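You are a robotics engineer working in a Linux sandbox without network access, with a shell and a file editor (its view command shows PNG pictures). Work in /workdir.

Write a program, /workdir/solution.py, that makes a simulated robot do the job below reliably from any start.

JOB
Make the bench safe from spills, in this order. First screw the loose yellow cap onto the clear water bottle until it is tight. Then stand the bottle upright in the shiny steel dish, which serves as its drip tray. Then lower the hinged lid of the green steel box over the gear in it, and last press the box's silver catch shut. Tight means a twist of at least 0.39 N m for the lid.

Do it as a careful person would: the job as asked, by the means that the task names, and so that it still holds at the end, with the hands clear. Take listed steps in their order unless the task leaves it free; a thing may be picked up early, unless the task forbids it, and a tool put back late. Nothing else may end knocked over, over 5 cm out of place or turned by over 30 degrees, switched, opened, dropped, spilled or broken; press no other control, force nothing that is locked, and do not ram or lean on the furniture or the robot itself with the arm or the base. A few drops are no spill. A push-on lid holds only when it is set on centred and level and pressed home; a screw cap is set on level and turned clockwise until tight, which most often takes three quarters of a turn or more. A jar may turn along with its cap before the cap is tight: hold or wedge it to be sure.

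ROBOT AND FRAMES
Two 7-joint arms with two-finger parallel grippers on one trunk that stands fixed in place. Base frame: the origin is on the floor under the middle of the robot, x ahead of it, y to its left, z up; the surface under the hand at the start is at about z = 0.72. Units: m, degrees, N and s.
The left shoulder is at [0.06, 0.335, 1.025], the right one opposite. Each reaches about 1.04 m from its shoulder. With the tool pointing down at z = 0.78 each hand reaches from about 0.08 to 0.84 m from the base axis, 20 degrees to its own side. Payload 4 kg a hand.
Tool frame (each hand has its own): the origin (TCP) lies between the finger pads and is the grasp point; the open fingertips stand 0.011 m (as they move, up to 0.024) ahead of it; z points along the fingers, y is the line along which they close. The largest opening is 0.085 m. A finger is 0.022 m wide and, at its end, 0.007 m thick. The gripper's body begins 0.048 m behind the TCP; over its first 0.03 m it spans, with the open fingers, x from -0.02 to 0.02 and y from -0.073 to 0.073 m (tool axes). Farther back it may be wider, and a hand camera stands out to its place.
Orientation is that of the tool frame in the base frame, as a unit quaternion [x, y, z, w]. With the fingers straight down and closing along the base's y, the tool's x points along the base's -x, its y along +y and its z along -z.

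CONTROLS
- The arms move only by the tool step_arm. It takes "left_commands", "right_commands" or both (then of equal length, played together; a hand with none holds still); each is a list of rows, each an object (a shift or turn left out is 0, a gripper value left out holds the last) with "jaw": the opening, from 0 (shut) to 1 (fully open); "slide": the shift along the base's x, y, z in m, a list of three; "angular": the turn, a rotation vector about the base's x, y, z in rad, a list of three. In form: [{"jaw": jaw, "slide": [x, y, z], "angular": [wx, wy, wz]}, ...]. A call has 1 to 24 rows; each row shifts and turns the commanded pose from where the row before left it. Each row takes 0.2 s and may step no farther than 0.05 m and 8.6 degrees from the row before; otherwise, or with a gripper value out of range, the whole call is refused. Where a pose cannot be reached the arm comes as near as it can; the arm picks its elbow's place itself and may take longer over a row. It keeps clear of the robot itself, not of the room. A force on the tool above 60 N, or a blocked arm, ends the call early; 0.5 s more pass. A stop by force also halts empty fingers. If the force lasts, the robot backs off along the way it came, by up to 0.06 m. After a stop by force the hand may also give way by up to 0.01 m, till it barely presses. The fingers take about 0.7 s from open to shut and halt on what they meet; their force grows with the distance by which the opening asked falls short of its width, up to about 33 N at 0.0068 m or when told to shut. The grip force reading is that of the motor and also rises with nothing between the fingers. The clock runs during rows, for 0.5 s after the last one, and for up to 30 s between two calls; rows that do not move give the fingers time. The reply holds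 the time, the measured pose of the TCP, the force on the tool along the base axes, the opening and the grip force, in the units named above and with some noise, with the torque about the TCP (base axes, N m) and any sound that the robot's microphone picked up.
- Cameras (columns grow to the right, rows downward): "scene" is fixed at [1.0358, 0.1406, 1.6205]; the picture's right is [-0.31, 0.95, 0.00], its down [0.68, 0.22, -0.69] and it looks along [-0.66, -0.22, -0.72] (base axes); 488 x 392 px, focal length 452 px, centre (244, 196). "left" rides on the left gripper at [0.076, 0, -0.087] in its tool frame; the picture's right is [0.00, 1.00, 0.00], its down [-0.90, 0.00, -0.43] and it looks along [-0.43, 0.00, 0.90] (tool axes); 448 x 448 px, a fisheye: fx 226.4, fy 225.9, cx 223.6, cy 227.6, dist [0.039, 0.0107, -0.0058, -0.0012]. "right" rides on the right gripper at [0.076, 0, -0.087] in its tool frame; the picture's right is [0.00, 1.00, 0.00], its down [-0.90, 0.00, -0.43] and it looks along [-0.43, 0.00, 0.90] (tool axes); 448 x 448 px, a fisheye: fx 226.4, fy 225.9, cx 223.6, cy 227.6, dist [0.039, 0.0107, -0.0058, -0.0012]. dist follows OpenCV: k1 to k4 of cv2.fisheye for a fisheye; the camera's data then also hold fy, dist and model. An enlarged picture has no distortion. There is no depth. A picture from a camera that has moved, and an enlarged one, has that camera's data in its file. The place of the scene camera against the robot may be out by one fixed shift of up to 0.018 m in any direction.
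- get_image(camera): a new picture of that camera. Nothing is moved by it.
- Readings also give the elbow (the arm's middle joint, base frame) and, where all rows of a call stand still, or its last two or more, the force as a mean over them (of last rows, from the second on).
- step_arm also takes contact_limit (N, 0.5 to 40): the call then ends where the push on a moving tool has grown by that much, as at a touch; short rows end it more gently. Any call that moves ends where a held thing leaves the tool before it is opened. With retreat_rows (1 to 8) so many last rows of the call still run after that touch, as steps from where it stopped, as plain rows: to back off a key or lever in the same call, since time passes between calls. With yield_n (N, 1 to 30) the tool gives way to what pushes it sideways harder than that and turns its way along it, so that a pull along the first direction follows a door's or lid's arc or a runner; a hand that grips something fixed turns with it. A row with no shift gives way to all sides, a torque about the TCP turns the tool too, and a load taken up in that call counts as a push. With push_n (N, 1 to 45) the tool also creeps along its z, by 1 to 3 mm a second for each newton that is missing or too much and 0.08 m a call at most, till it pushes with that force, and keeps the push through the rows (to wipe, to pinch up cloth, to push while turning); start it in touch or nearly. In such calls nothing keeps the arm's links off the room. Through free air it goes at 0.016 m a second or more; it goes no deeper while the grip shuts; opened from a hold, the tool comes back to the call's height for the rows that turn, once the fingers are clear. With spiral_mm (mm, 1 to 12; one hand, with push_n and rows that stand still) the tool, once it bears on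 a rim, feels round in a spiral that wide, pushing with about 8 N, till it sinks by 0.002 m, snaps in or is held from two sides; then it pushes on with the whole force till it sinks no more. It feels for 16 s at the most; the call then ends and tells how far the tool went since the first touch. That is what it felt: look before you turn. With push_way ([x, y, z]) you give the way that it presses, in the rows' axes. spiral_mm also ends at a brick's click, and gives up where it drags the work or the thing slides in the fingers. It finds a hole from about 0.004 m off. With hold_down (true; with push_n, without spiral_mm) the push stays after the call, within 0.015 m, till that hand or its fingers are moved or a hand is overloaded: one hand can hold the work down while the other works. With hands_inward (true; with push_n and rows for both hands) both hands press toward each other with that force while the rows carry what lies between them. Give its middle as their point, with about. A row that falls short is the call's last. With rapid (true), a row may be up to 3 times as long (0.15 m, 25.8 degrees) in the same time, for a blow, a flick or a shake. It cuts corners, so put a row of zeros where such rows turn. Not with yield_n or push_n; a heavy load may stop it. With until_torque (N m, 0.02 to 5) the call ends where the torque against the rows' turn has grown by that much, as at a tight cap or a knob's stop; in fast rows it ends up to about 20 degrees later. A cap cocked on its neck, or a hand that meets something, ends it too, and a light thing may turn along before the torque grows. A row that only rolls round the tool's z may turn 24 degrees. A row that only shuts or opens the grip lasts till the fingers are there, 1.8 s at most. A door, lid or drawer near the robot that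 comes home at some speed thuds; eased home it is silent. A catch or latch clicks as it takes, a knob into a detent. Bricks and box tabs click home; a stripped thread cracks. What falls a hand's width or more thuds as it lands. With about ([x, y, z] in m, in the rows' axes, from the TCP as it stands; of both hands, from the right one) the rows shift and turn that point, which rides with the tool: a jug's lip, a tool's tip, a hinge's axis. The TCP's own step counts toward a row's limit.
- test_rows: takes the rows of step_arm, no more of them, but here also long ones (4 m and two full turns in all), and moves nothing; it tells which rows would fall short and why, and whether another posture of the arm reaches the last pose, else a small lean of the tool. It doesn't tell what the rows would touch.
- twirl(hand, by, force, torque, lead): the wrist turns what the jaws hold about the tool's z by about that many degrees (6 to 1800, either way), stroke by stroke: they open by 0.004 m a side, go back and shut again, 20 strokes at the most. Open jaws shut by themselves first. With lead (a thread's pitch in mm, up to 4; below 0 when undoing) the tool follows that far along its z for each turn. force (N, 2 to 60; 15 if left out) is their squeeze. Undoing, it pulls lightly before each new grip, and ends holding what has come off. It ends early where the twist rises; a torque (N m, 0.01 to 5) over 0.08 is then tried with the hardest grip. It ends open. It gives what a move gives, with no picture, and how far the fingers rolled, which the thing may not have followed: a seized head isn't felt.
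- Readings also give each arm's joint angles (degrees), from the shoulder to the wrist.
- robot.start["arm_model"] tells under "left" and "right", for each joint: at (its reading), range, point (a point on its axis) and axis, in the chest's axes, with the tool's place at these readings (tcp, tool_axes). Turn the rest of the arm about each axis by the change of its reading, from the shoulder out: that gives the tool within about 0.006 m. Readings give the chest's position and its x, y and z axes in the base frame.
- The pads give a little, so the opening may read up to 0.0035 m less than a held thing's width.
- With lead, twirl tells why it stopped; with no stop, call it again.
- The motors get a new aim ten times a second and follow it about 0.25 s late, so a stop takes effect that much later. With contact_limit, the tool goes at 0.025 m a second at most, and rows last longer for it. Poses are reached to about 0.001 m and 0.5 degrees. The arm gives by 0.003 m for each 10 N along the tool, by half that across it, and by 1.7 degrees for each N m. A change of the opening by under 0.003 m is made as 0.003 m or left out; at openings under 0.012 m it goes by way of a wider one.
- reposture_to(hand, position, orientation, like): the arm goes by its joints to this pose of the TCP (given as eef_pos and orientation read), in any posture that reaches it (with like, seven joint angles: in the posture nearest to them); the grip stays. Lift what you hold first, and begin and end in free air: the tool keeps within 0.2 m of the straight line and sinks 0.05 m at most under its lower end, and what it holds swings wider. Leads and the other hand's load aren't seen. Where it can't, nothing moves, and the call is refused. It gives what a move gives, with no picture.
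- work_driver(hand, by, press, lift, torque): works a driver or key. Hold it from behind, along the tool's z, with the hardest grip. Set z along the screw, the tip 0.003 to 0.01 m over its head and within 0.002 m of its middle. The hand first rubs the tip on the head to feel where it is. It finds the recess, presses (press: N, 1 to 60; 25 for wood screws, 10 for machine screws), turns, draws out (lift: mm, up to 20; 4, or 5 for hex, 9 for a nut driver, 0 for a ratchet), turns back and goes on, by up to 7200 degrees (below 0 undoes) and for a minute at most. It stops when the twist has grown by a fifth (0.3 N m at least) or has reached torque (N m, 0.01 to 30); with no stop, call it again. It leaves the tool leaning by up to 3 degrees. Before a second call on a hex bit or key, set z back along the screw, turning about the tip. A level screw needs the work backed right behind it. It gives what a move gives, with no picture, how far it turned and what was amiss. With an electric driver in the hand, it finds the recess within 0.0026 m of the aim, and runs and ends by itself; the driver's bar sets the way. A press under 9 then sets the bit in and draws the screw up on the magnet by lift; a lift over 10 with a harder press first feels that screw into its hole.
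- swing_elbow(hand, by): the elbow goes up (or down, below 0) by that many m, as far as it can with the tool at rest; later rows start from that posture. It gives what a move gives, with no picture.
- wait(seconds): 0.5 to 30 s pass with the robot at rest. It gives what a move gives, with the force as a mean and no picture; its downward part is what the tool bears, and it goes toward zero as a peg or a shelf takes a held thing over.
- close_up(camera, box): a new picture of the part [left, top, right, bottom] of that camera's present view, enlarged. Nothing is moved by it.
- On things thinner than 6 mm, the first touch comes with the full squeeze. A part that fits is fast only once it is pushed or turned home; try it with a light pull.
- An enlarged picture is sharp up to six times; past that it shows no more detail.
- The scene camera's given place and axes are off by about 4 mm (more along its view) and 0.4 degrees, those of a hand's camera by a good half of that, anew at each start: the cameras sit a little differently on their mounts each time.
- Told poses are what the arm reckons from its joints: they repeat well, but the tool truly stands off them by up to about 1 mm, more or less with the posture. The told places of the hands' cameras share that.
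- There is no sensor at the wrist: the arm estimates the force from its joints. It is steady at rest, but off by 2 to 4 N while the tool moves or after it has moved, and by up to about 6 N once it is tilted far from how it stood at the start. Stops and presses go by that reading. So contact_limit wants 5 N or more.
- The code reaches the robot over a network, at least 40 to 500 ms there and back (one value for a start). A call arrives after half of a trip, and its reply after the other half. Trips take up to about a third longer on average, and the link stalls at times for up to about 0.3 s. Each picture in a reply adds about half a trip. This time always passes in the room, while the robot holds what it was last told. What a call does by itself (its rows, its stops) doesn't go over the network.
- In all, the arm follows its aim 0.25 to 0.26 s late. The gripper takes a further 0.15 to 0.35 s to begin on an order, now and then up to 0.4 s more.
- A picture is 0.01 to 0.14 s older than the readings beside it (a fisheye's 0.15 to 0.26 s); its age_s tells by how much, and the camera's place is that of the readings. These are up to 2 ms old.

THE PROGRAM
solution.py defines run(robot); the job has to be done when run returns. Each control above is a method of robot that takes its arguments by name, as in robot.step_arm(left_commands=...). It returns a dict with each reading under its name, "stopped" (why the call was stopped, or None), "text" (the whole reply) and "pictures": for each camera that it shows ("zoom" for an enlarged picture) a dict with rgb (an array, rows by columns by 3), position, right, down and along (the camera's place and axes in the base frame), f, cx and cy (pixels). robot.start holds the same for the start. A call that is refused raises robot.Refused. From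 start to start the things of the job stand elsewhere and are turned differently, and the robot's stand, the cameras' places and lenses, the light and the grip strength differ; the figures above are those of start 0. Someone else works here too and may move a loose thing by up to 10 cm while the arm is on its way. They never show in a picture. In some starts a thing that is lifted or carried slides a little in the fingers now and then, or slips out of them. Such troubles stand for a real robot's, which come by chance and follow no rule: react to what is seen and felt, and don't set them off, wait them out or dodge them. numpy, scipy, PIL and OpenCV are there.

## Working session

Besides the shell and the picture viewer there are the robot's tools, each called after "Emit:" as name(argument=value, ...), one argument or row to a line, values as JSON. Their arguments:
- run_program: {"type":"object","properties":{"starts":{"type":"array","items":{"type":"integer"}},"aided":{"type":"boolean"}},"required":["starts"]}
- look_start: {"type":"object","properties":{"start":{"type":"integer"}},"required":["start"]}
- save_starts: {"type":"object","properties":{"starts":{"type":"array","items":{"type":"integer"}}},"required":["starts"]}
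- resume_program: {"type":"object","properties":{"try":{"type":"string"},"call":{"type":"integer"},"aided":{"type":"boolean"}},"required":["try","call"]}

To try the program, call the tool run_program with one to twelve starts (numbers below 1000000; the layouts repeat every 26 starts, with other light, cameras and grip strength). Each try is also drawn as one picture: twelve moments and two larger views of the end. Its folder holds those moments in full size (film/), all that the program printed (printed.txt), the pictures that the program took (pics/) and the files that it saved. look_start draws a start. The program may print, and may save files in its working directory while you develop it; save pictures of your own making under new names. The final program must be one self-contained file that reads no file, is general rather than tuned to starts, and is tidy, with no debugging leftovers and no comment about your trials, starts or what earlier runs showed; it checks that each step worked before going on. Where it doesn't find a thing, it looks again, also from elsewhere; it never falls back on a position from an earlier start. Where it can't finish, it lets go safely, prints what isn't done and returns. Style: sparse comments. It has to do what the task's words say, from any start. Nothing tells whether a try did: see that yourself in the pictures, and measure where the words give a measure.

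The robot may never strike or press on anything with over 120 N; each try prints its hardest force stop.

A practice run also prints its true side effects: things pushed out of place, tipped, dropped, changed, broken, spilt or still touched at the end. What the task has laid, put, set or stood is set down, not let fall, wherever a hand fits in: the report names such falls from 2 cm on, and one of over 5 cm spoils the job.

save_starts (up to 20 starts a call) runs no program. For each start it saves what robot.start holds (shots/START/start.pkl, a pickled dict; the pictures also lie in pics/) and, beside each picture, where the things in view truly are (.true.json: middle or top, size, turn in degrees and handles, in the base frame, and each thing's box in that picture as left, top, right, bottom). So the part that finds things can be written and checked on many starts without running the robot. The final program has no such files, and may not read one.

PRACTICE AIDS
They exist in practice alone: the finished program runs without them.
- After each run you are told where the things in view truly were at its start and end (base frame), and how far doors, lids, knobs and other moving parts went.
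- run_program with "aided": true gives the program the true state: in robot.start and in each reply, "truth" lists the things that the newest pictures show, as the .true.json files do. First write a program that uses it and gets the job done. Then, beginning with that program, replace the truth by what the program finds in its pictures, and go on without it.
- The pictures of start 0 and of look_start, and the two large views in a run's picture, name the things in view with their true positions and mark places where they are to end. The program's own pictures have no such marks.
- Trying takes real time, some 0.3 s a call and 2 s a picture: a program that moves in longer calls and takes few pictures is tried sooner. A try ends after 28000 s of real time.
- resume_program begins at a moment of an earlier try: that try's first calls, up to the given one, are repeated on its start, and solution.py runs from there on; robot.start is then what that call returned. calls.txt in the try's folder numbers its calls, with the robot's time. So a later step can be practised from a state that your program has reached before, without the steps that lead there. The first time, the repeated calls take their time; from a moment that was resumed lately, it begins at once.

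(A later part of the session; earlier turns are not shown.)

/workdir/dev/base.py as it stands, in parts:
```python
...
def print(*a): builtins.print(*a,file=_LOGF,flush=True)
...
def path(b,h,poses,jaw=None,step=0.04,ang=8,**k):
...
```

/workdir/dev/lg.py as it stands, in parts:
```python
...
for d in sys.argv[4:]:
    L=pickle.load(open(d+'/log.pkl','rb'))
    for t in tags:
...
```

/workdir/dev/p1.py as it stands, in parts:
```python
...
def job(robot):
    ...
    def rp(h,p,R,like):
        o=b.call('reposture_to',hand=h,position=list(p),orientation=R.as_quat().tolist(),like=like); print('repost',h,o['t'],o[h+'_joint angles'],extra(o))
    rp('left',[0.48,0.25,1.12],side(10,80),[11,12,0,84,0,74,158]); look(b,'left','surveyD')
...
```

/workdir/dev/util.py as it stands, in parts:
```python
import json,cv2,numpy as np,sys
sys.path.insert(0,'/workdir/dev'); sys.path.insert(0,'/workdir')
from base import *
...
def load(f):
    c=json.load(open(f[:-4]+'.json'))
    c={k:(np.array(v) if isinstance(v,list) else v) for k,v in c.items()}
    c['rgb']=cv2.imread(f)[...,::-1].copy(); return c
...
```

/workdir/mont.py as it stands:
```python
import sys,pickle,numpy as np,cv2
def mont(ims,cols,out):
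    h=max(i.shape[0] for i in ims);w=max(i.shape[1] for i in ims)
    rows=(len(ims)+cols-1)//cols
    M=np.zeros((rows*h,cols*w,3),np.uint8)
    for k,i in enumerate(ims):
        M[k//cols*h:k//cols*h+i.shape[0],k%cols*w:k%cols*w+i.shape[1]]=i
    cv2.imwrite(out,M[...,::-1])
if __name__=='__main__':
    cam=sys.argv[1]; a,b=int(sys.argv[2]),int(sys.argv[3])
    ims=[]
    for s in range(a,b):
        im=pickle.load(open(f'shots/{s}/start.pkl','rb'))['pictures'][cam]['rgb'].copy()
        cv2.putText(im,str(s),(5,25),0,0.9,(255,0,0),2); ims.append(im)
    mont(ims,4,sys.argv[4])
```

View /workdir/pics/a.png

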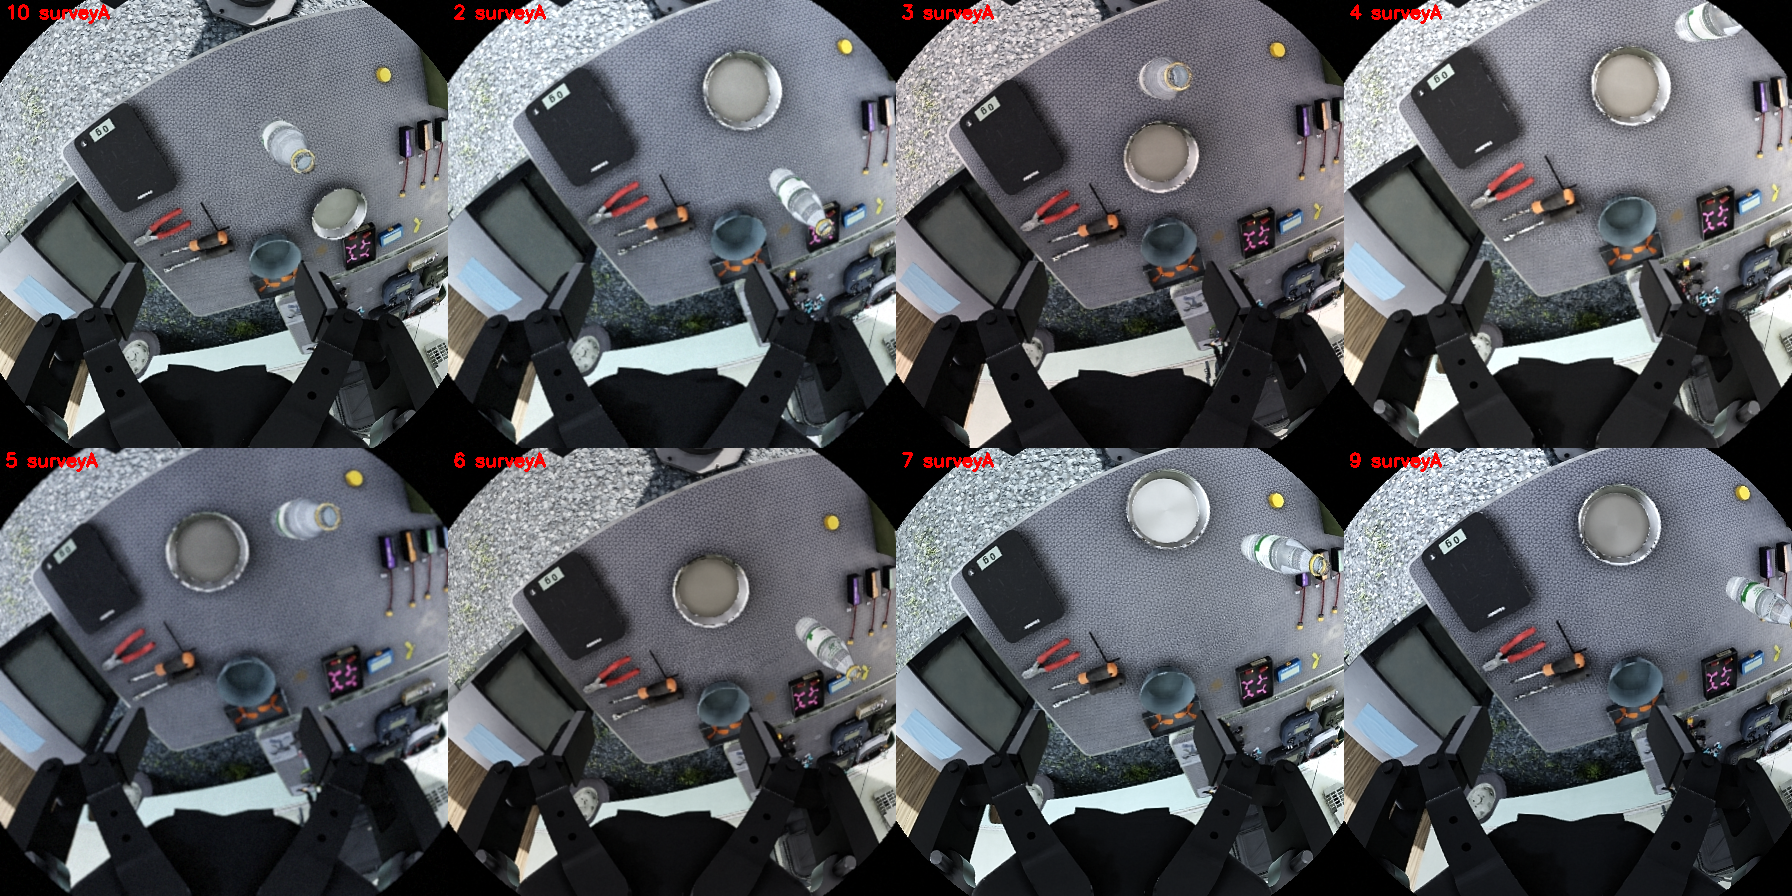

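```bash
cd /workdir && cat > dev/vision.py <<'E'
"""Cap the water bottle, stand it in the steel dish, then shut and latch the green box."""
import cv2
import numpy as np
from scipy.optimize import least_squares
from scipy.spatial.transform import Rotation as Rot

TABLE = 0.72
UP = np.array([0.0, 0.0, 1.0])

# Sizes of the things; heights are above their own foot.
CAP_R, CAP_H = 0.016, 0.013
RING_R, RING_H, RING_Z = 0.0158, 0.005, 0.1995
BOTTLE_R, LABEL_Z = 0.032, (0.050, 0.105)
DISH_R, DISH_H, DISH_FLOOR = 0.074, 0.042, 0.014
# The box's frame lies in the middle of its hinge, with x pointing to the back.
BOX_H, BOX_DEPTH, BOX_HALF = 0.070, 0.162, 0.118
LID_OPEN, TAB_REACH, TAB_END = 105.0, 0.175, 0.084
CATCH_X = -0.169

GRID_STEP = 0.002
GRID = np.stack(np.meshgrid(np.arange(0.24, 1.0, GRID_STEP), np.arange(-0.64, 0.5, GRID_STEP),
                            indexing="ij"), -1)


def unit(v):
    return v / (np.linalg.norm(v, axis=-1, keepdims=True) + 1e-12)


def at_height(p, z):
    return np.array([p[0], p[1], z])


def about_z(degrees):
    return Rot.from_euler("z", degrees, degrees=True)


def placed(pose, points):
    """Points of a thing in the base frame; a pose is a position followed by a rotation vector."""
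    return pose[:3] + Rot.from_rotvec(pose[3:]).apply(points)


def level(position, yaw=0.0):
    return np.r_[position, 0.0, 0.0, np.radians(yaw)]


# ---------------------------------------------------------------- pictures

def project(pic, points):
    d = np.asarray(points, float) - pic["position"]
    x, y, z = d @ pic["right"], d @ pic["down"], d @ pic["along"]
    if pic.get("model") == "fisheye":
        r = np.hypot(x, y) + 1e-12
        t = np.minimum(np.arctan2(r, z), 1.5)
        scale = t * np.polyval([*pic["dist"][::-1], 1.0], t * t) / r
    else:
        scale = 1.0 / np.maximum(z, 1e-3)
    return np.stack([pic["cx"] + pic["f"] * x * scale, pic["cy"] + pic.get("fy", pic["f"]) * y * scale], -1)


def inside(pic, uv, margin=2):
    h, w = pic["rgb"].shape[:2]
    ok = (uv[..., 0] > margin) & (uv[..., 0] < w - margin) & (uv[..., 1] > margin) & (uv[..., 1] < h - margin)
    if pic.get("model") == "fisheye":
        ok &= np.hypot(uv[..., 0] - pic["cx"], uv[..., 1] - pic["cy"]) < 1.12 * pic["f"] - margin
    return ok


def sample(image, uv):
    uv = uv.astype(np.float32)
    return cv2.remap(image, uv[..., 0], uv[..., 1], cv2.INTER_LINEAR, borderMode=cv2.BORDER_REPLICATE)


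def channels(pic):
    return cv2.split(cv2.GaussianBlur(pic["rgb"].astype(np.float32), (0, 0), 0.6))


def yellow(pic):
    r, g, b = channels(pic)
    return np.clip((np.minimum(r, 1.3 * g) - b - 2 * np.maximum(g - r, 0)) / (r + 30) / 0.55, 0, 1.2)


def green(pic):
    r, g, b = channels(pic)
    return np.clip((g - np.maximum(r, b)) / (g + 30) / 0.3, 0, 1.2)


def olive(pic):
    r, g, b = channels(pic)
    tint = np.clip((g - b - 2 * np.maximum(r - g, 0) - np.maximum(g - 1.5 * r, 0)) / (g + 12) / 0.25, 0, 1)
    return tint * np.clip((230 - g) / 50, 0, 1)


def warmth(pic):
    r, g, b = channels(pic)
    return (r - b) / (r + b + 30)


def brightness(pic):
    return np.log(sum(channels(pic)) / 3 + 20)


# ---------------------------------------------------------------- searching the bench

def top_view(pic, image, z):
    """The image laid onto the plane at height z, and where it has data."""
    uv = project(pic, np.dstack([GRID, np.full(GRID.shape[:2], z)]))
    return sample(image, uv), inside(pic, uv)


def band_mean(image, inner, outer):
    n = int(outer / GRID_STEP) + 1
    r = np.hypot(*np.mgrid[-n:n + 1, -n:n + 1]) * GRID_STEP
    kernel = ((r >= inner) & (r <= outer)).astype(np.float32)
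    return cv2.filter2D(image.astype(np.float32), -1, kernel / kernel.sum())


def cap_score(pic):
    y, seen = top_view(pic, np.minimum(yellow(pic), 1), TABLE + CAP_H * 0.6)
    return (band_mean(y * seen, 0, 0.014) - 1.5 * band_mean(y * seen, 0.025, 0.033)).clip(0)


def ring_score(pic):
    y, seen = top_view(pic, np.sqrt(np.clip(yellow(pic) - 0.1, 0, 0.6)), TABLE + RING_Z)
    y *= seen
    return (band_mean(y, 0.012, 0.017) - 0.5 * band_mean(y, 0, 0.006) - band_mean(y, 0.023, 0.029)).clip(0)


def dish_score(pic):
    """A round rim of the right size about a floor that is no bluer than the mat."""
    image, seen = top_view(pic, brightness(pic), TABLE + DISH_H)
    gx, gy = np.gradient(cv2.GaussianBlur(image, (0, 0), 1.0))
    weight = seen / (gx * gx + gy * gy + 0.04 ** 2)
    n = int(DISH_R / GRID_STEP) + 4
    i, j = np.mgrid[-n:n + 1, -n:n + 1]
    band = np.abs(np.hypot(i, j) * GRID_STEP - DISH_R) < 0.004
    angle = 2 * np.arctan2(j, i)
    rim = sum(cv2.filter2D((part * weight).astype(np.float32), -1, (wave * band / band.sum()).astype(np.float32))
              for part, wave in ((gx * gx - gy * gy, np.cos(angle)), (2 * gx * gy, np.sin(angle))))
    tint, _ = top_view(pic, np.clip(warmth(pic), -0.15, 0.1), TABLE + DISH_H * 0.7)
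    warmer = band_mean(tint, 0, 0.06) - band_mean(tint, 0.085, 0.1)
    return rim.clip(0) * np.clip(1 + warmer / 0.025, 0, 1)


def peaks(score, z, least, near=None, within=0.14, count=3):
    """The best places of a score over the bench."""
    score = score.copy()
    if near is not None:
        score[np.linalg.norm(GRID - near[:2], axis=-1) > within] = 0
    found = []
    while len(found) < count and score.max() > least:
        xy = GRID[np.unravel_index(score.argmax(), score.shape)]
        found.append(at_height(xy, z))
        score[np.linalg.norm(GRID - xy, axis=-1) < 0.03] = 0
    return found


# ---------------------------------------------------------------- outlines
# An outline gives, for an eye in the thing's own frame, edge points with their directions along and outward.

def circle(radius, z, angles, axial):
    radial = np.c_[np.cos(angles), np.sin(angles), 0 * angles]
    return np.stack([radius * radial + z * UP, np.cross(UP, radial), radial + axial * UP], 1)


def line(a, b, outward, count=14):
    a, b = np.array(a, float), np.array(b, float)
    return np.array([[a + s * (b - a), unit(b - a), outward] for s in np.linspace(0.05, 0.95, count)])


def cylinder(radius, height, spread=180):
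    def outline(eye):
        bearing = np.arctan2(eye[1], eye[0])
        angles = bearing + np.radians(np.arange(2.5 - spread, spread, 5))
        facing = np.hypot(eye[0], eye[1]) * np.cos(angles - bearing) > radius
        parts = [circle(radius, side * height / 2, angles[facing != (side * eye[2] > height / 2)], side)
                 for side in (-1, 1)]
        tangent = np.arccos(min(1.0, radius / np.hypot(eye[0], eye[1])))
        if tangent > 1.0:
            for a in (bearing - tangent, bearing + tangent):
                out = np.array([np.cos(a), np.sin(a), 0])
                parts.append(line(radius * out - height / 2 * UP, radius * out + height / 2 * UP, out, 5))
        return np.concatenate(parts)
    return outline


cap_outline = cylinder(CAP_R, CAP_H)
ring_outline = cylinder(RING_R, RING_H, spread=105)


def label_outline(eye):
    angles = np.arctan2(eye[1], eye[0]) + np.radians(np.arange(-60, 61, 4))
    parts = [circle(BOTTLE_R, z, angles, 0) for z in LABEL_Z]
    parts[0][:, 2], parts[1][:, 2] = -UP, UP
    return np.concatenate(parts)


def dish_outline(eye):
    return circle(DISH_R, 0.0, np.radians(np.arange(0, 360, 4)), 0)


def box_outline(lid_angle):
    def outline(eye):
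        t = np.radians(lid_angle)
        e = np.array([-np.cos(t), 0, np.sin(t)])
        side, back = np.array([0.0, 1, 0]), np.array([1.0, 0, 0])
        shut = lid_angle < 1
        top = 0.003 * UP if shut else 0 * UP
        front = -BOX_DEPTH * back + (top if eye[0] > -BOX_DEPTH else -BOX_H * UP)
        parts = [line(front - BOX_HALF * side, front + BOX_HALF * side, -back, 24)]
        for s in (-1, 1):
            edge = s * BOX_HALF * side + (top if s * eye[1] < BOX_HALF else -BOX_H * UP)
            parts.append(line(edge, edge - BOX_DEPTH * back, s * side))
            if not shut:
                parts.append(line(s * BOX_HALF * side, s * BOX_HALF * side + BOX_DEPTH * e, s * side))
        if shut:
            parts.append(line(top - BOX_HALF * side, top + BOX_HALF * side, back))
        else:
            parts.append(line(BOX_DEPTH * e - BOX_HALF * side, BOX_DEPTH * e + 0.035 * side, e, 20))
        return np.concatenate(parts)
    return outline


def edge_normals(pic, outline, pose):
    turn = Rot.from_rotvec(pose[3:])
    edges = outline(turn.inv().apply(pic["position"] - pose[:3]))
    points = placed(pose, edges[:, 0])
    uv = project(pic, points)
    along = unit(project(pic, points + 1e-4 * turn.apply(edges[:, 1])) - uv)
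    normal = along[:, ::-1] * [1, -1]
    normal *= np.sign(np.sum(normal * (project(pic, points + 1e-4 * turn.apply(edges[:, 2])) - uv), 1))[:, None]
    nudged = project(pic, points + 1e-4 * unit(np.cross(points - pic["position"], turn.apply(edges[:, 1]))))
    scale = np.abs(np.sum((nudged - uv) * normal, 1)) / 1e-4
    keep = inside(pic, uv, 5)
    return edges[keep, 0], uv[keep], along[keep], normal[keep], scale[keep], len(edges)


def fit(pics, feature, outline, start, sigma, reaches, contrast=0.3, either_way=False):
    """Pulls an outline onto the edges in the pictures; gives the pose and the share of it that was found.

    sigma tells how far each number of the pose may be off, reaches how far to search in each round."""
    images = [feature(pic) for pic in pics]
    sigma = np.array(sigma, float)
    free = np.flatnonzero(sigma)
    steps = np.linspace(-1.25, 1.25, 51)
    x, share = np.zeros(len(free)), 0.0

    def pose_of(x):
        pose = np.array(start, float)
        pose[free] += x * sigma[free]
        return pose

    for reach in reaches:
        found, total = [], 0
        for pic, image in zip(pics, images):
            points, uv, along, normal, scale, count = edge_normals(pic, outline, pose_of(x))
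            total += count
            if len(points) == 0:
                continue
            span = np.maximum(reach * scale, 3.0)[:, None]
            track = uv[:, None] + (span * steps)[..., None] * normal[:, None]
            profile = np.mean([sample(image, track + k * 0.2 * span[..., None] * along[:, None])
                               for k in (-1, -0.5, 0, 0.5, 1)], 0)
            drop = profile[:, :-10] - profile[:, 10:]
            slope = sum(profile[:, 5 - k:46 - k] - profile[:, 5 + k:46 + k] for k in range(1, 6))
            if either_way:
                drop, slope = np.abs(drop), np.abs(slope)
            best = (slope * (1 - 0.3 * steps[5:-5] ** 2)).argmax(1)
            weight = np.clip(drop[np.arange(len(best)), best] / contrast - 0.5, 0, 1)
            target = uv + span * steps[5 + best][:, None] * normal
            found.append((pic, points, normal / (0.15 * span), target, weight))
        if not found:
            return pose_of(x), 0.0
        weights = np.concatenate([f[4] for f in found])

        def misses(x):
            return np.concatenate([np.sum((project(pic, placed(pose_of(x), points)) - target) * normal, 1)
                                   for pic, points, normal, target, _ in found])

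        def residuals(x):
            r = misses(x)
            return np.r_[0.4 * weights * np.sign(r) * np.sqrt(np.log1p(r * r)), x]

        x = least_squares(residuals, x, diff_step=None, max_nfev=30).x
        share = np.sum((weights > 0.4) & (np.abs(misses(x)) < 2)) / total
    return pose_of(x), share


def search_box(pics, lid_angle):
    """A rough pose of the box: where its outline has olive inside and none outside."""
    images = [cv2.GaussianBlur(olive(pic), (0, 0), 1.5) for pic in pics]
    mass = sum(band_mean(np.multiply(*top_view(pic, image, TABLE + BOX_H)), 0, 0.13)
               for pic, image in zip(pics, images))
    middle = GRID[np.unravel_index(mass.argmax(), mass.shape)]
    shifts = np.mgrid[-0.14:0.141:0.01, -0.12:0.121:0.01, 0:1].reshape(3, -1).T
    best = (-np.inf, None)
    for yaw in range(-45, 46, 5):
        guess = level(at_height(middle, TABLE + BOX_H), yaw)
        score = 0
        for pic, image in zip(pics, images):
            edges = box_outline(lid_angle)(about_z(-yaw).apply(pic["position"] - guess[:3]))
            for way in (-1, 1):
                uv = project(pic, placed(guess, edges[:, 0] + way * 0.01 * edges[:, 2]) + shifts[:, None])
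                score = score - way * (sample(image, uv) * inside(pic, uv)).mean(1)
        if score.max() > best[0]:
            best = (score.max(), level(guess[:3] + shifts[score.argmax()], yaw))
    return best[1]
E
cat > dev/tv.py <<'E'
import sys,glob,pickle,time
sys.path.insert(0,'/workdir/dev'); sys.path.insert(0,'/workdir')
from vision import *
from mont import mont
np.set_printoptions(precision=1,suppress=True,linewidth=200)
DIRS=sorted(glob.glob('/workdir/runs/017_*'))+['/workdir/runs/016_start1']
def logs(dirs=None):
    for d in dirs or DIRS:
        yield d.split('start')[-1],pickle.load(open(d+'/log.pkl','rb'))
def get(L,tag,k=-1):
    e=[e for e in L if e['tag']==tag]; return e[k] if e else None
def C(e,n): return np.array(e['truth'][n]['centre'])
def draw(pic,outline,pose,im=None,col=(255,0,0)):
    im=pic['rgb'].copy() if im is None else im
    for u,v in edge_normals(pic,outline,pose)[1]: cv2.circle(im,(int(round(u*8)),int(round(v*8))),8,col,-1,shift=3)
    return im
E
cat > dev/t1.py <<'E'
from tv import *
for s,L in logs():
    es=[get(L,t) for t in ['surveyA','surveyB','surveyC','surveyD'] if get(L,t)]
    e=get(L,'surveyB')
    for name,fn in [('lid',cap_score),('water bottle',ring_score),('steel parts dish',dish_score)]:
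        t=time.time(); S=[fn(x['pic']) for x in es]; tot=np.mean(S,0); P=C(e,name); d=np.linalg.norm(GRID-P[:2],axis=-1)
        pk=peaks(tot,0,0)[0]
        print(s,name[-6:],'err',(pk-P)[:2]*1000,'true %.2f false %.2f'%(tot[d<0.015].max(),tot[d>0.04].max()),'|',' '.join('%.2f/%.2f'%(x[d<0.015].max(),x[d>0.04].max()) for x in S))
E
cd dev && python3 t1.py
```

```text
10 lid err [-2. -2.] true 0.91 false 0.45 | 0.95/0.65 0.99/0.69 0.99/0.69 0.97/0.66
10 bottle err [ 1. -3.] true 0.18 false 0.11 | 0.27/0.31 0.36/0.30 0.47/0.30 0.00/0.24
10 s dish err [ 1. -3.] true 0.53 false 0.22 | 0.71/0.33 0.64/0.36 0.68/0.38 0.59/0.50
2 lid err [-2. -4.] true 0.89 false 0.39 | 0.80/0.62 0.99/0.66 0.98/0.67 0.97/0.66
2 bottle err [ 0. -2.] true 0.34 false 0.09 | 0.47/0.29 0.47/0.30 0.35/0.31 0.28/0.34
2 s dish err [-1. -2.] true 0.54 false 0.26 | 0.60/0.37 0.61/0.34 0.58/0.35 0.51/0.42
3 lid err [-6.  2.] true 0.98 false 0.37 | 0.99/0.57 1.00/0.60 0.99/0.64 0.99/0.52
3 bottle err [-4.  3.] true 0.19 false 0.09 | 0.41/0.26 0.50/0.31 0.00/0.31 0.00/0.34
3 s dish err [-3.  4.] true 0.51 false 0.23 | 0.60/0.38 0.69/0.33 0.65/0.37 0.44/0.44
4 lid err [ 0. -2.] true 0.71 false 0.41 | 0.00/0.67 0.99/0.71 0.97/0.58 0.96/0.51
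4 bottle err [2. 3.] true 0.24 false 0.09 | 0.00/0.30 0.04/0.31 0.52/0.32 0.46/0.31
4 s dish err [3. 0.] true 0.45 false 0.24 | 0.58/0.38 0.63/0.34 0.59/0.34 0.27/0.51
5 lid err [-2.  2.] true 0.94 false 0.38 | 0.99/0.61 0.99/0.69 1.00/0.64 0.99/0.56
5 bottle err [ 1. 10.] true 0.13 false 0.10 | 0.24/0.28 0.24/0.31 0.54/0.33 0.00/0.32
5 s dish err [ 0. -2.] true 0.34 false 0.24 | 0.59/0.38 0.63/0.31 0.26/0.36 0.00/0.52
6 lid err [ 0. -2.] true 0.95 false 0.41 | 0.99/0.57 0.99/0.63 0.99/0.60 0.99/0.54
6 bottle err [-1. -1.] true 0.32 false 0.11 | 0.44/0.24 0.51/0.30 0.56/0.29 0.36/0.21
6 s dish err [2. 0.] true 0.51 false 0.23 | 0.59/0.30 0.63/0.39 0.64/0.36 0.43/0.50
7 lid err [2. 0.] true 0.97 false 0.39 | 0.97/0.65 0.99/0.65 0.99/0.63 0.99/0.55
7 bottle err [1. 0.] true 0.44 false 0.09 | 0.49/0.30 0.22/0.30 0.58/0.30 0.55/0.32
7 s dish err [3. 0.] true 0.48 false 0.22 | 0.53/0.35 0.51/0.35 0.55/0.34 0.36/0.47
9 lid err [-6. -4.] true 0.87 false 0.38 | 0.58/0.64 0.99/0.63 0.98/0.64 0.97/0.66
9 bottle err [-5. -5.] true 0.24 false 0.09 | 0.02/0.30 0.45/0.31 0.47/0.28 0.33/0.31
9 s dish err [-6. -3.] true 0.50 false 0.29 | 0.62/0.42 0.62/0.33 0.59/0.34 0.37/0.48
1 lid err [0. 0.] true 0.95 false 0.44 | 0.98/0.55 0.97/0.64 0.98/0.67
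1 bottle err [-1.  0.] true 0.49 false 0.11 | 0.56/0.27 0.46/0.32 0.56/0.33
1 s dish err [2. 1.] true 0.62 false 0.23 | 0.72/0.33 0.65/0.36 0.62/0.36
```

```bash
cd /workdir/dev && python3 - <<'E'
s=open('vision.py').read()
s=s.replace('''def band_mean(image, inner, outer):
    n = int(outer / GRID_STEP) + 1
    r = np.hypot(*np.mgrid[-n:n + 1, -n:n + 1]) * GRID_STEP
    kernel = ((r >= inner) & (r <= outer)).astype(np.float32)
''','''def band_mean(image, inner, outer, bearing=0.0, spread=np.pi):
    n = int(outer / GRID_STEP) + 1
    i, j = np.mgrid[-n:n + 1, -n:n + 1] * GRID_STEP
    r = np.hypot(i, j)
    sector = np.cos(np.arctan2(j, i) - bearing) >= np.cos(spread)
    kernel = ((r >= inner) & (r <= outer) & sector).astype(np.float32)
''')
s=s.replace('''    return (band_mean(y, 0.012, 0.017) - 0.5 * band_mean(y, 0, 0.006) - band_mean(y, 0.023, 0.029)).clip(0)''',
'''    sectors = np.sort([band_mean(y, 0.011, 0.017, k * np.pi / 4, np.pi / 8) for k in range(8)], 0)
    return (sectors[1:4].mean(0) - 0.4 * band_mean(y, 0, 0.005) - 0.7 * band_mean(y, 0.025, 0.031)).clip(0)''')
s=s.replace('''    return (band_mean(y * seen, 0, 0.014) - 1.5 * band_mean(y * seen, 0.025, 0.033)).clip(0)''',
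'''    y *= seen
    sectors = np.sort([band_mean(y, 0.004, 0.015, k * np.pi / 4, np.pi / 8) for k in range(8)], 0)
    return (sectors[:3].mean(0) - 1.5 * band_mean(y, 0.027, 0.035)).clip(0)''')
open('vision.py','w').write(s)
E
python3 t1.py | grep -v dish
cat > t2.py <<'E'
from tv import *
rng=np.random.default_rng(0); ims=[]
for s,L in logs():
    out=[]
    for tag in ['ring180','ring0','near','surveyB','pre1','pre2','watch']:
        e=get(L,tag+'_zoom',0); P=at_height(C(e,'water bottle'),TABLE+RING_Z)
        far=tag not in('ring180','ring0','near')
        p,q=fit([e['pic']],yellow,ring_outline,level(P+rng.normal(0,0.0015,3)),[.01,.01,.01,0,0,0],[0.007,0.004,0.002,0.0012] if not far else [0.008,0.004,0.002,0.002])
        out.append('%s %s %.2f'%(tag,(p[:3]-P)*1000,q))
        if s in('2','5','7') and tag in('ring0','surveyB','pre1','pre2'): ims.append(draw(e['pic'],ring_outline,p))
    print(s,' '.join(out))
mont(ims,4,'../pics/a.png')
E
python3 t2.py
```

```text
10 lid err [-2. -2.] true 0.76 false 0.33 | 0.90/0.56 0.95/0.64 0.95/0.55 0.91/0.53
10 bottle err [ 1. -3.] true 0.15 false 0.05 | 0.21/0.19 0.25/0.19 0.46/0.14 0.00/0.17
2 lid err [-2. -2.] true 0.68 false 0.30 | 0.58/0.54 0.95/0.65 0.93/0.52 0.92/0.53
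2 bottle err [-2. -2.] true 0.26 false 0.04 | 0.41/0.16 0.40/0.17 0.26/0.15 0.18/0.13
3 lid err [-6.  2.] true 0.95 false 0.28 | 0.98/0.53 0.98/0.52 0.96/0.52 0.96/0.39
3 bottle err [-4.  3.] true 0.16 false 0.05 | 0.35/0.18 0.40/0.20 0.00/0.13 0.00/0.13
4 lid err [0. 0.] true 0.66 false 0.35 | 0.00/0.60 0.96/0.64 0.95/0.42 0.94/0.36
4 bottle err [2. 3.] true 0.20 false 0.07 | 0.00/0.23 0.00/0.23 0.45/0.23 0.43/0.26
5 lid err [0. 0.] true 0.82 false 0.35 | 0.95/0.58 0.96/0.57 0.97/0.45 0.95/0.37
5 bottle err [ 1. 10.] true 0.11 false 0.04 | 0.20/0.18 0.19/0.17 0.43/0.13 0.00/0.07
6 lid err [ 2. -2.] true 0.89 false 0.32 | 0.96/0.53 0.97/0.52 0.97/0.45 0.96/0.42
6 bottle err [-1. -1.] true 0.34 false 0.05 | 0.40/0.19 0.51/0.14 0.51/0.17 0.39/0.20
7 lid err [2. 0.] true 0.92 false 0.37 | 0.93/0.59 0.95/0.63 0.95/0.48 0.95/0.44
7 bottle err [1. 0.] true 0.38 false 0.05 | 0.44/0.18 0.17/0.17 0.50/0.18 0.49/0.22
9 lid err [-6. -4.] true 0.69 false 0.27 | 0.29/0.57 0.95/0.60 0.94/0.46 0.92/0.49
9 bottle err [-5. -3.] true 0.17 false 0.05 | 0.00/0.15 0.30/0.18 0.43/0.14 0.22/0.12
1 lid err [0. 0.] true 0.84 false 0.43 | 0.94/0.54 0.93/0.51 0.94/0.52
1 bottle err [-1.  0.] true 0.41 false 0.07 | 0.48/0.19 0.39/0.22 0.51/0.17
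10 ring180 [ 0.8 -2.  -1.7] 0.87 ring0 [-2.   1.6 -0. ] 0.90 near [-2.1  0.9 -0.2] 0.90 surveyB [ 3.  -4.3  0.2] 1.00 pre1 [4.1 0.6 1.7] 0.94 pre2 [4.4 4.4 3.6] 0.77 watch [-3.  -0.1 -1.8] 0.87
2 ring180 [ 2.1 -0.5  2.5] 0.73 ring0 [-2.6  0.6  2. ] 0.69 near [-2.5  1.   1.9] 0.79 surveyB [ 2.1  0.5 -0.1] 1.00 pre1 [2.1 2.7 0.8] 0.90 pre2 [4.5 5.1 3.7] 0.75 watch [-3.1 -2.1  0.6] 0.90
3 ring180 [ 1.5  1.9 -3. ] 0.92 ring0 [-2.6 -1.4 -1.4] 0.87 near [-1.8 -1.6 -2.3] 0.90 surveyB [-4.5  3.7  6. ] 1.00 pre1 [-5.2 -2.1 -0.7] 1.00 pre2 [-5.7 -0.9  0.4] 0.67 watch [-0.7 -1.8  2.6] 0.00
4 ring180 [-2.3 -3.4 -3. ] 0.83 ring0 [ 3.3  0.7 -1.5] 0.90 near [ 3.1  0.6 -1.6] 0.88 surveyB [ 0.7 -2.6  0.2] 0.69 pre1 [-2.7  2.  -0.1] 1.00 pre2 [-5.3  6.7  0.9] 0.73 watch [2.4 2.8 2.3] 0.92
5 ring180 [-1.1 -2.1 -5.6] 0.87 ring0 [ 1.5  1.9 -4.9] 0.87 near [ 2.   1.4 -4.7] 0.90 surveyB [-1.7 -1.   2.7] 1.00 pre1 [ 0.3  0.2 -0.9] 0.94 pre2 [-2.1  8.   2. ] 0.67 watch [ 2.7 -1.3 -8.1] 1.00
6 ring180 [-2.3 -2.2 -2.9] 0.83 ring0 [ 1.3  1.3 -2. ] 0.85 near [ 1.1  0.2 -1.8] 0.88 surveyB [ 2.7 -2.3  0.9] 1.00 pre1 [4.1 4.1 2.5] 0.87 pre2 [6.7 6.3 4.2] 0.75 watch [ 0.7  0.1 -2.4] 0.94
7 ring180 [-1.2 -1.5  1.3] 0.85 ring0 [2.  1.2 3.1] 0.85 near [1.6 1.3 2.8] 0.90 surveyB [1.6 1.2 1.1] 1.00 pre1 [-2.4  6.2  0.4] 0.98 pre2 [-1.9  9.7  2.6] 0.73 watch [ 2.  -0.6  0.2] 1.00
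9 ring180 [0.6 1.5 3.4] 0.81 ring0 [-2.6 -2.2  3.5] 0.75 near [-2.2 -2.3  2.9] 0.77 surveyB [-4.1  3.4 -0.3] 1.00 pre1 [-2.5 -1.2 -2.4] 0.94 pre2 [-0.   4.1  0.3] 0.75 watch [-3.9 -4.   0.7] 1.00
1 ring180 [-3.6 -1.2 -3.6] 0.85 ring0 [ 2.   2.5 -1.7] 0.88 near [ 2.1  2.4 -1.8] 0.90 surveyB [ 1.1  0.1 -0.9] 1.00 pre1 [-1.5  2.6 -1. ] 0.94 pre2 [0.6 6.2 0.6] 0.75 watch [ 2.4  2.5 -3.1] 1.00
```

View /workdir/pics/a.png

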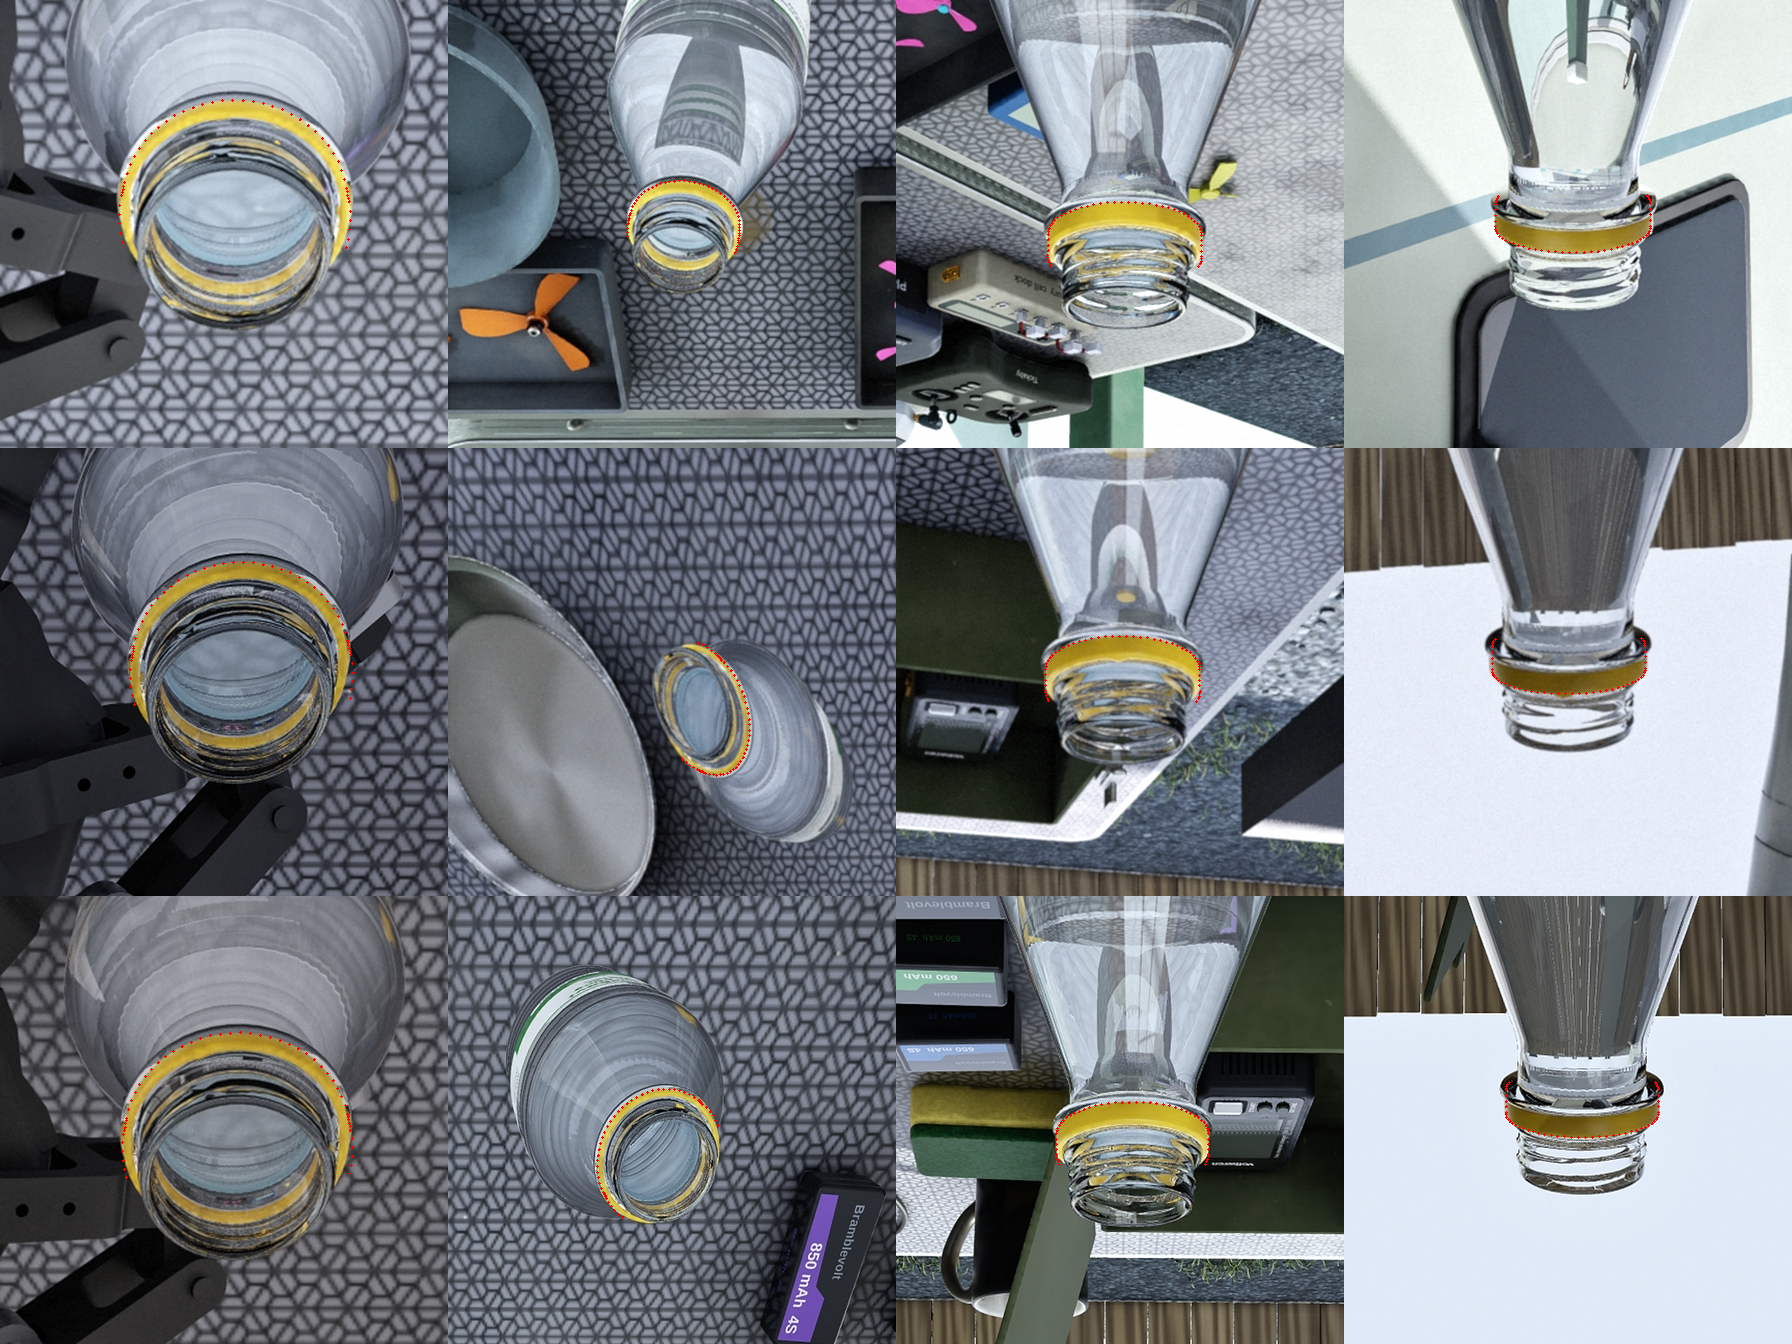

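```bash
cd /workdir/dev && sed -i 's/RING_R, RING_H, RING_Z = 0.0158/RING_R, RING_H, RING_Z = 0.0157/' vision.py && cat >> tv.py <<'E'
def calib(L):
    Q=[];R=[]
    for tag in ['ring180','ring0']:
        e=get(L,tag+'_zoom',0); P=at_height(C(e,'water bottle'),TABLE+RING_Z)
        p,q=fit([e['pic']],yellow,ring_outline,level(P),[.01,.01,.01,0,0,0],[0.007,0.004,0.002,0.0012]); Q.append(p[:3]); R.append(Rot.from_quat(e['pose'][1]))
    neck=at_height(np.mean(Q,0),TABLE+RING_Z)
    return np.mean([r.inv().apply(neck-q) for r,q in zip(R,Q)],0),neck-P
def cp(e,t): return dict(e['pic'],position=e['pic']['position']+Rot.from_quat(e['pose'][1]).apply(t))
E
cat > t3.py <<'E'
from tv import *
rng=np.random.default_rng(0); ims=[]; E={}
for s,L in logs():
    t,d=calib(L); out=[]
    for tag in ['cap1','cap2','capheld','over','near','seat','rest','tight','tight2']:
        e=get(L,tag+'_zoom',0); P=C(e,'lid'); pic=cp(e,t)
        tilt=0.15 if tag in('capheld','over','near','seat') else 0
        p,q=fit([pic],yellow,cap_outline,level(P+rng.normal(0,0.0015,3)),[.01,.01,.01,tilt,tilt,0],[0.007,0.004,0.002,0.0012])
        E.setdefault(tag,[]).append(np.r_[(p[:3]-P-(d if tag[:3]!='cap' else 0))*1000,np.degrees(p[3:5]),q*100])
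        if s in('2','5','7') and tag in('cap2','near','seat','tight'): ims.append(draw(pic,cap_outline,p))
for k,v in E.items(): print(k,np.mean(v,0),np.std(v,0),np.min(v,0)[-1])
mont(ims,4,'../pics/a.png')
E
python3 t3.py
```

```text
cap1 [-0.6 -0.5 -7.8  0.   0.  92. ] [0.6 0.9 1.1 0.  0.  4.8] 82.92682926829268
cap2 [-1.  -0.3 -7.6  0.   0.  86.4] [1.7 1.3 0.7 0.  0.  2.3] 82.92682926829268
capheld [-0.7 -0.2 -7.  -2.5 -1.1 72.1] [2.2 1.5 1.8 3.3 2.7 7.1] 59.756097560975604
over [ 1.9 -0.  -6.5 -5.9 -2.6 64.1] [0.9 0.7 1.2 5.7 0.7 6.9] 54.87804878048781
near [ 2.6  0.  -7.  -3.1  0.2 66.5] [0.5 0.6 1.  4.6 1.2 6. ] 56.09756097560976
seat [-3.6 -0.2 -0.7 -4.5 -7.7 65.4] [1.9 0.6 2.3 4.  3.8 4.3] 59.756097560975604
rest [-1.5 -0.1 -2.7  0.   0.  53.3] [2.8 0.7 2.4 0.  0.  9.7] 41.46341463414634
tight [-0.   0.2 -4.4  0.   0.  59.6] [0.8 1.1 0.9 0.  0.  6. ] 50.0
tight2 [-0.1  0.2 -5.6  0.   0.  78.6] [0.5 0.6 0.7 0.  0.  8.9] 68.29268292682927
```

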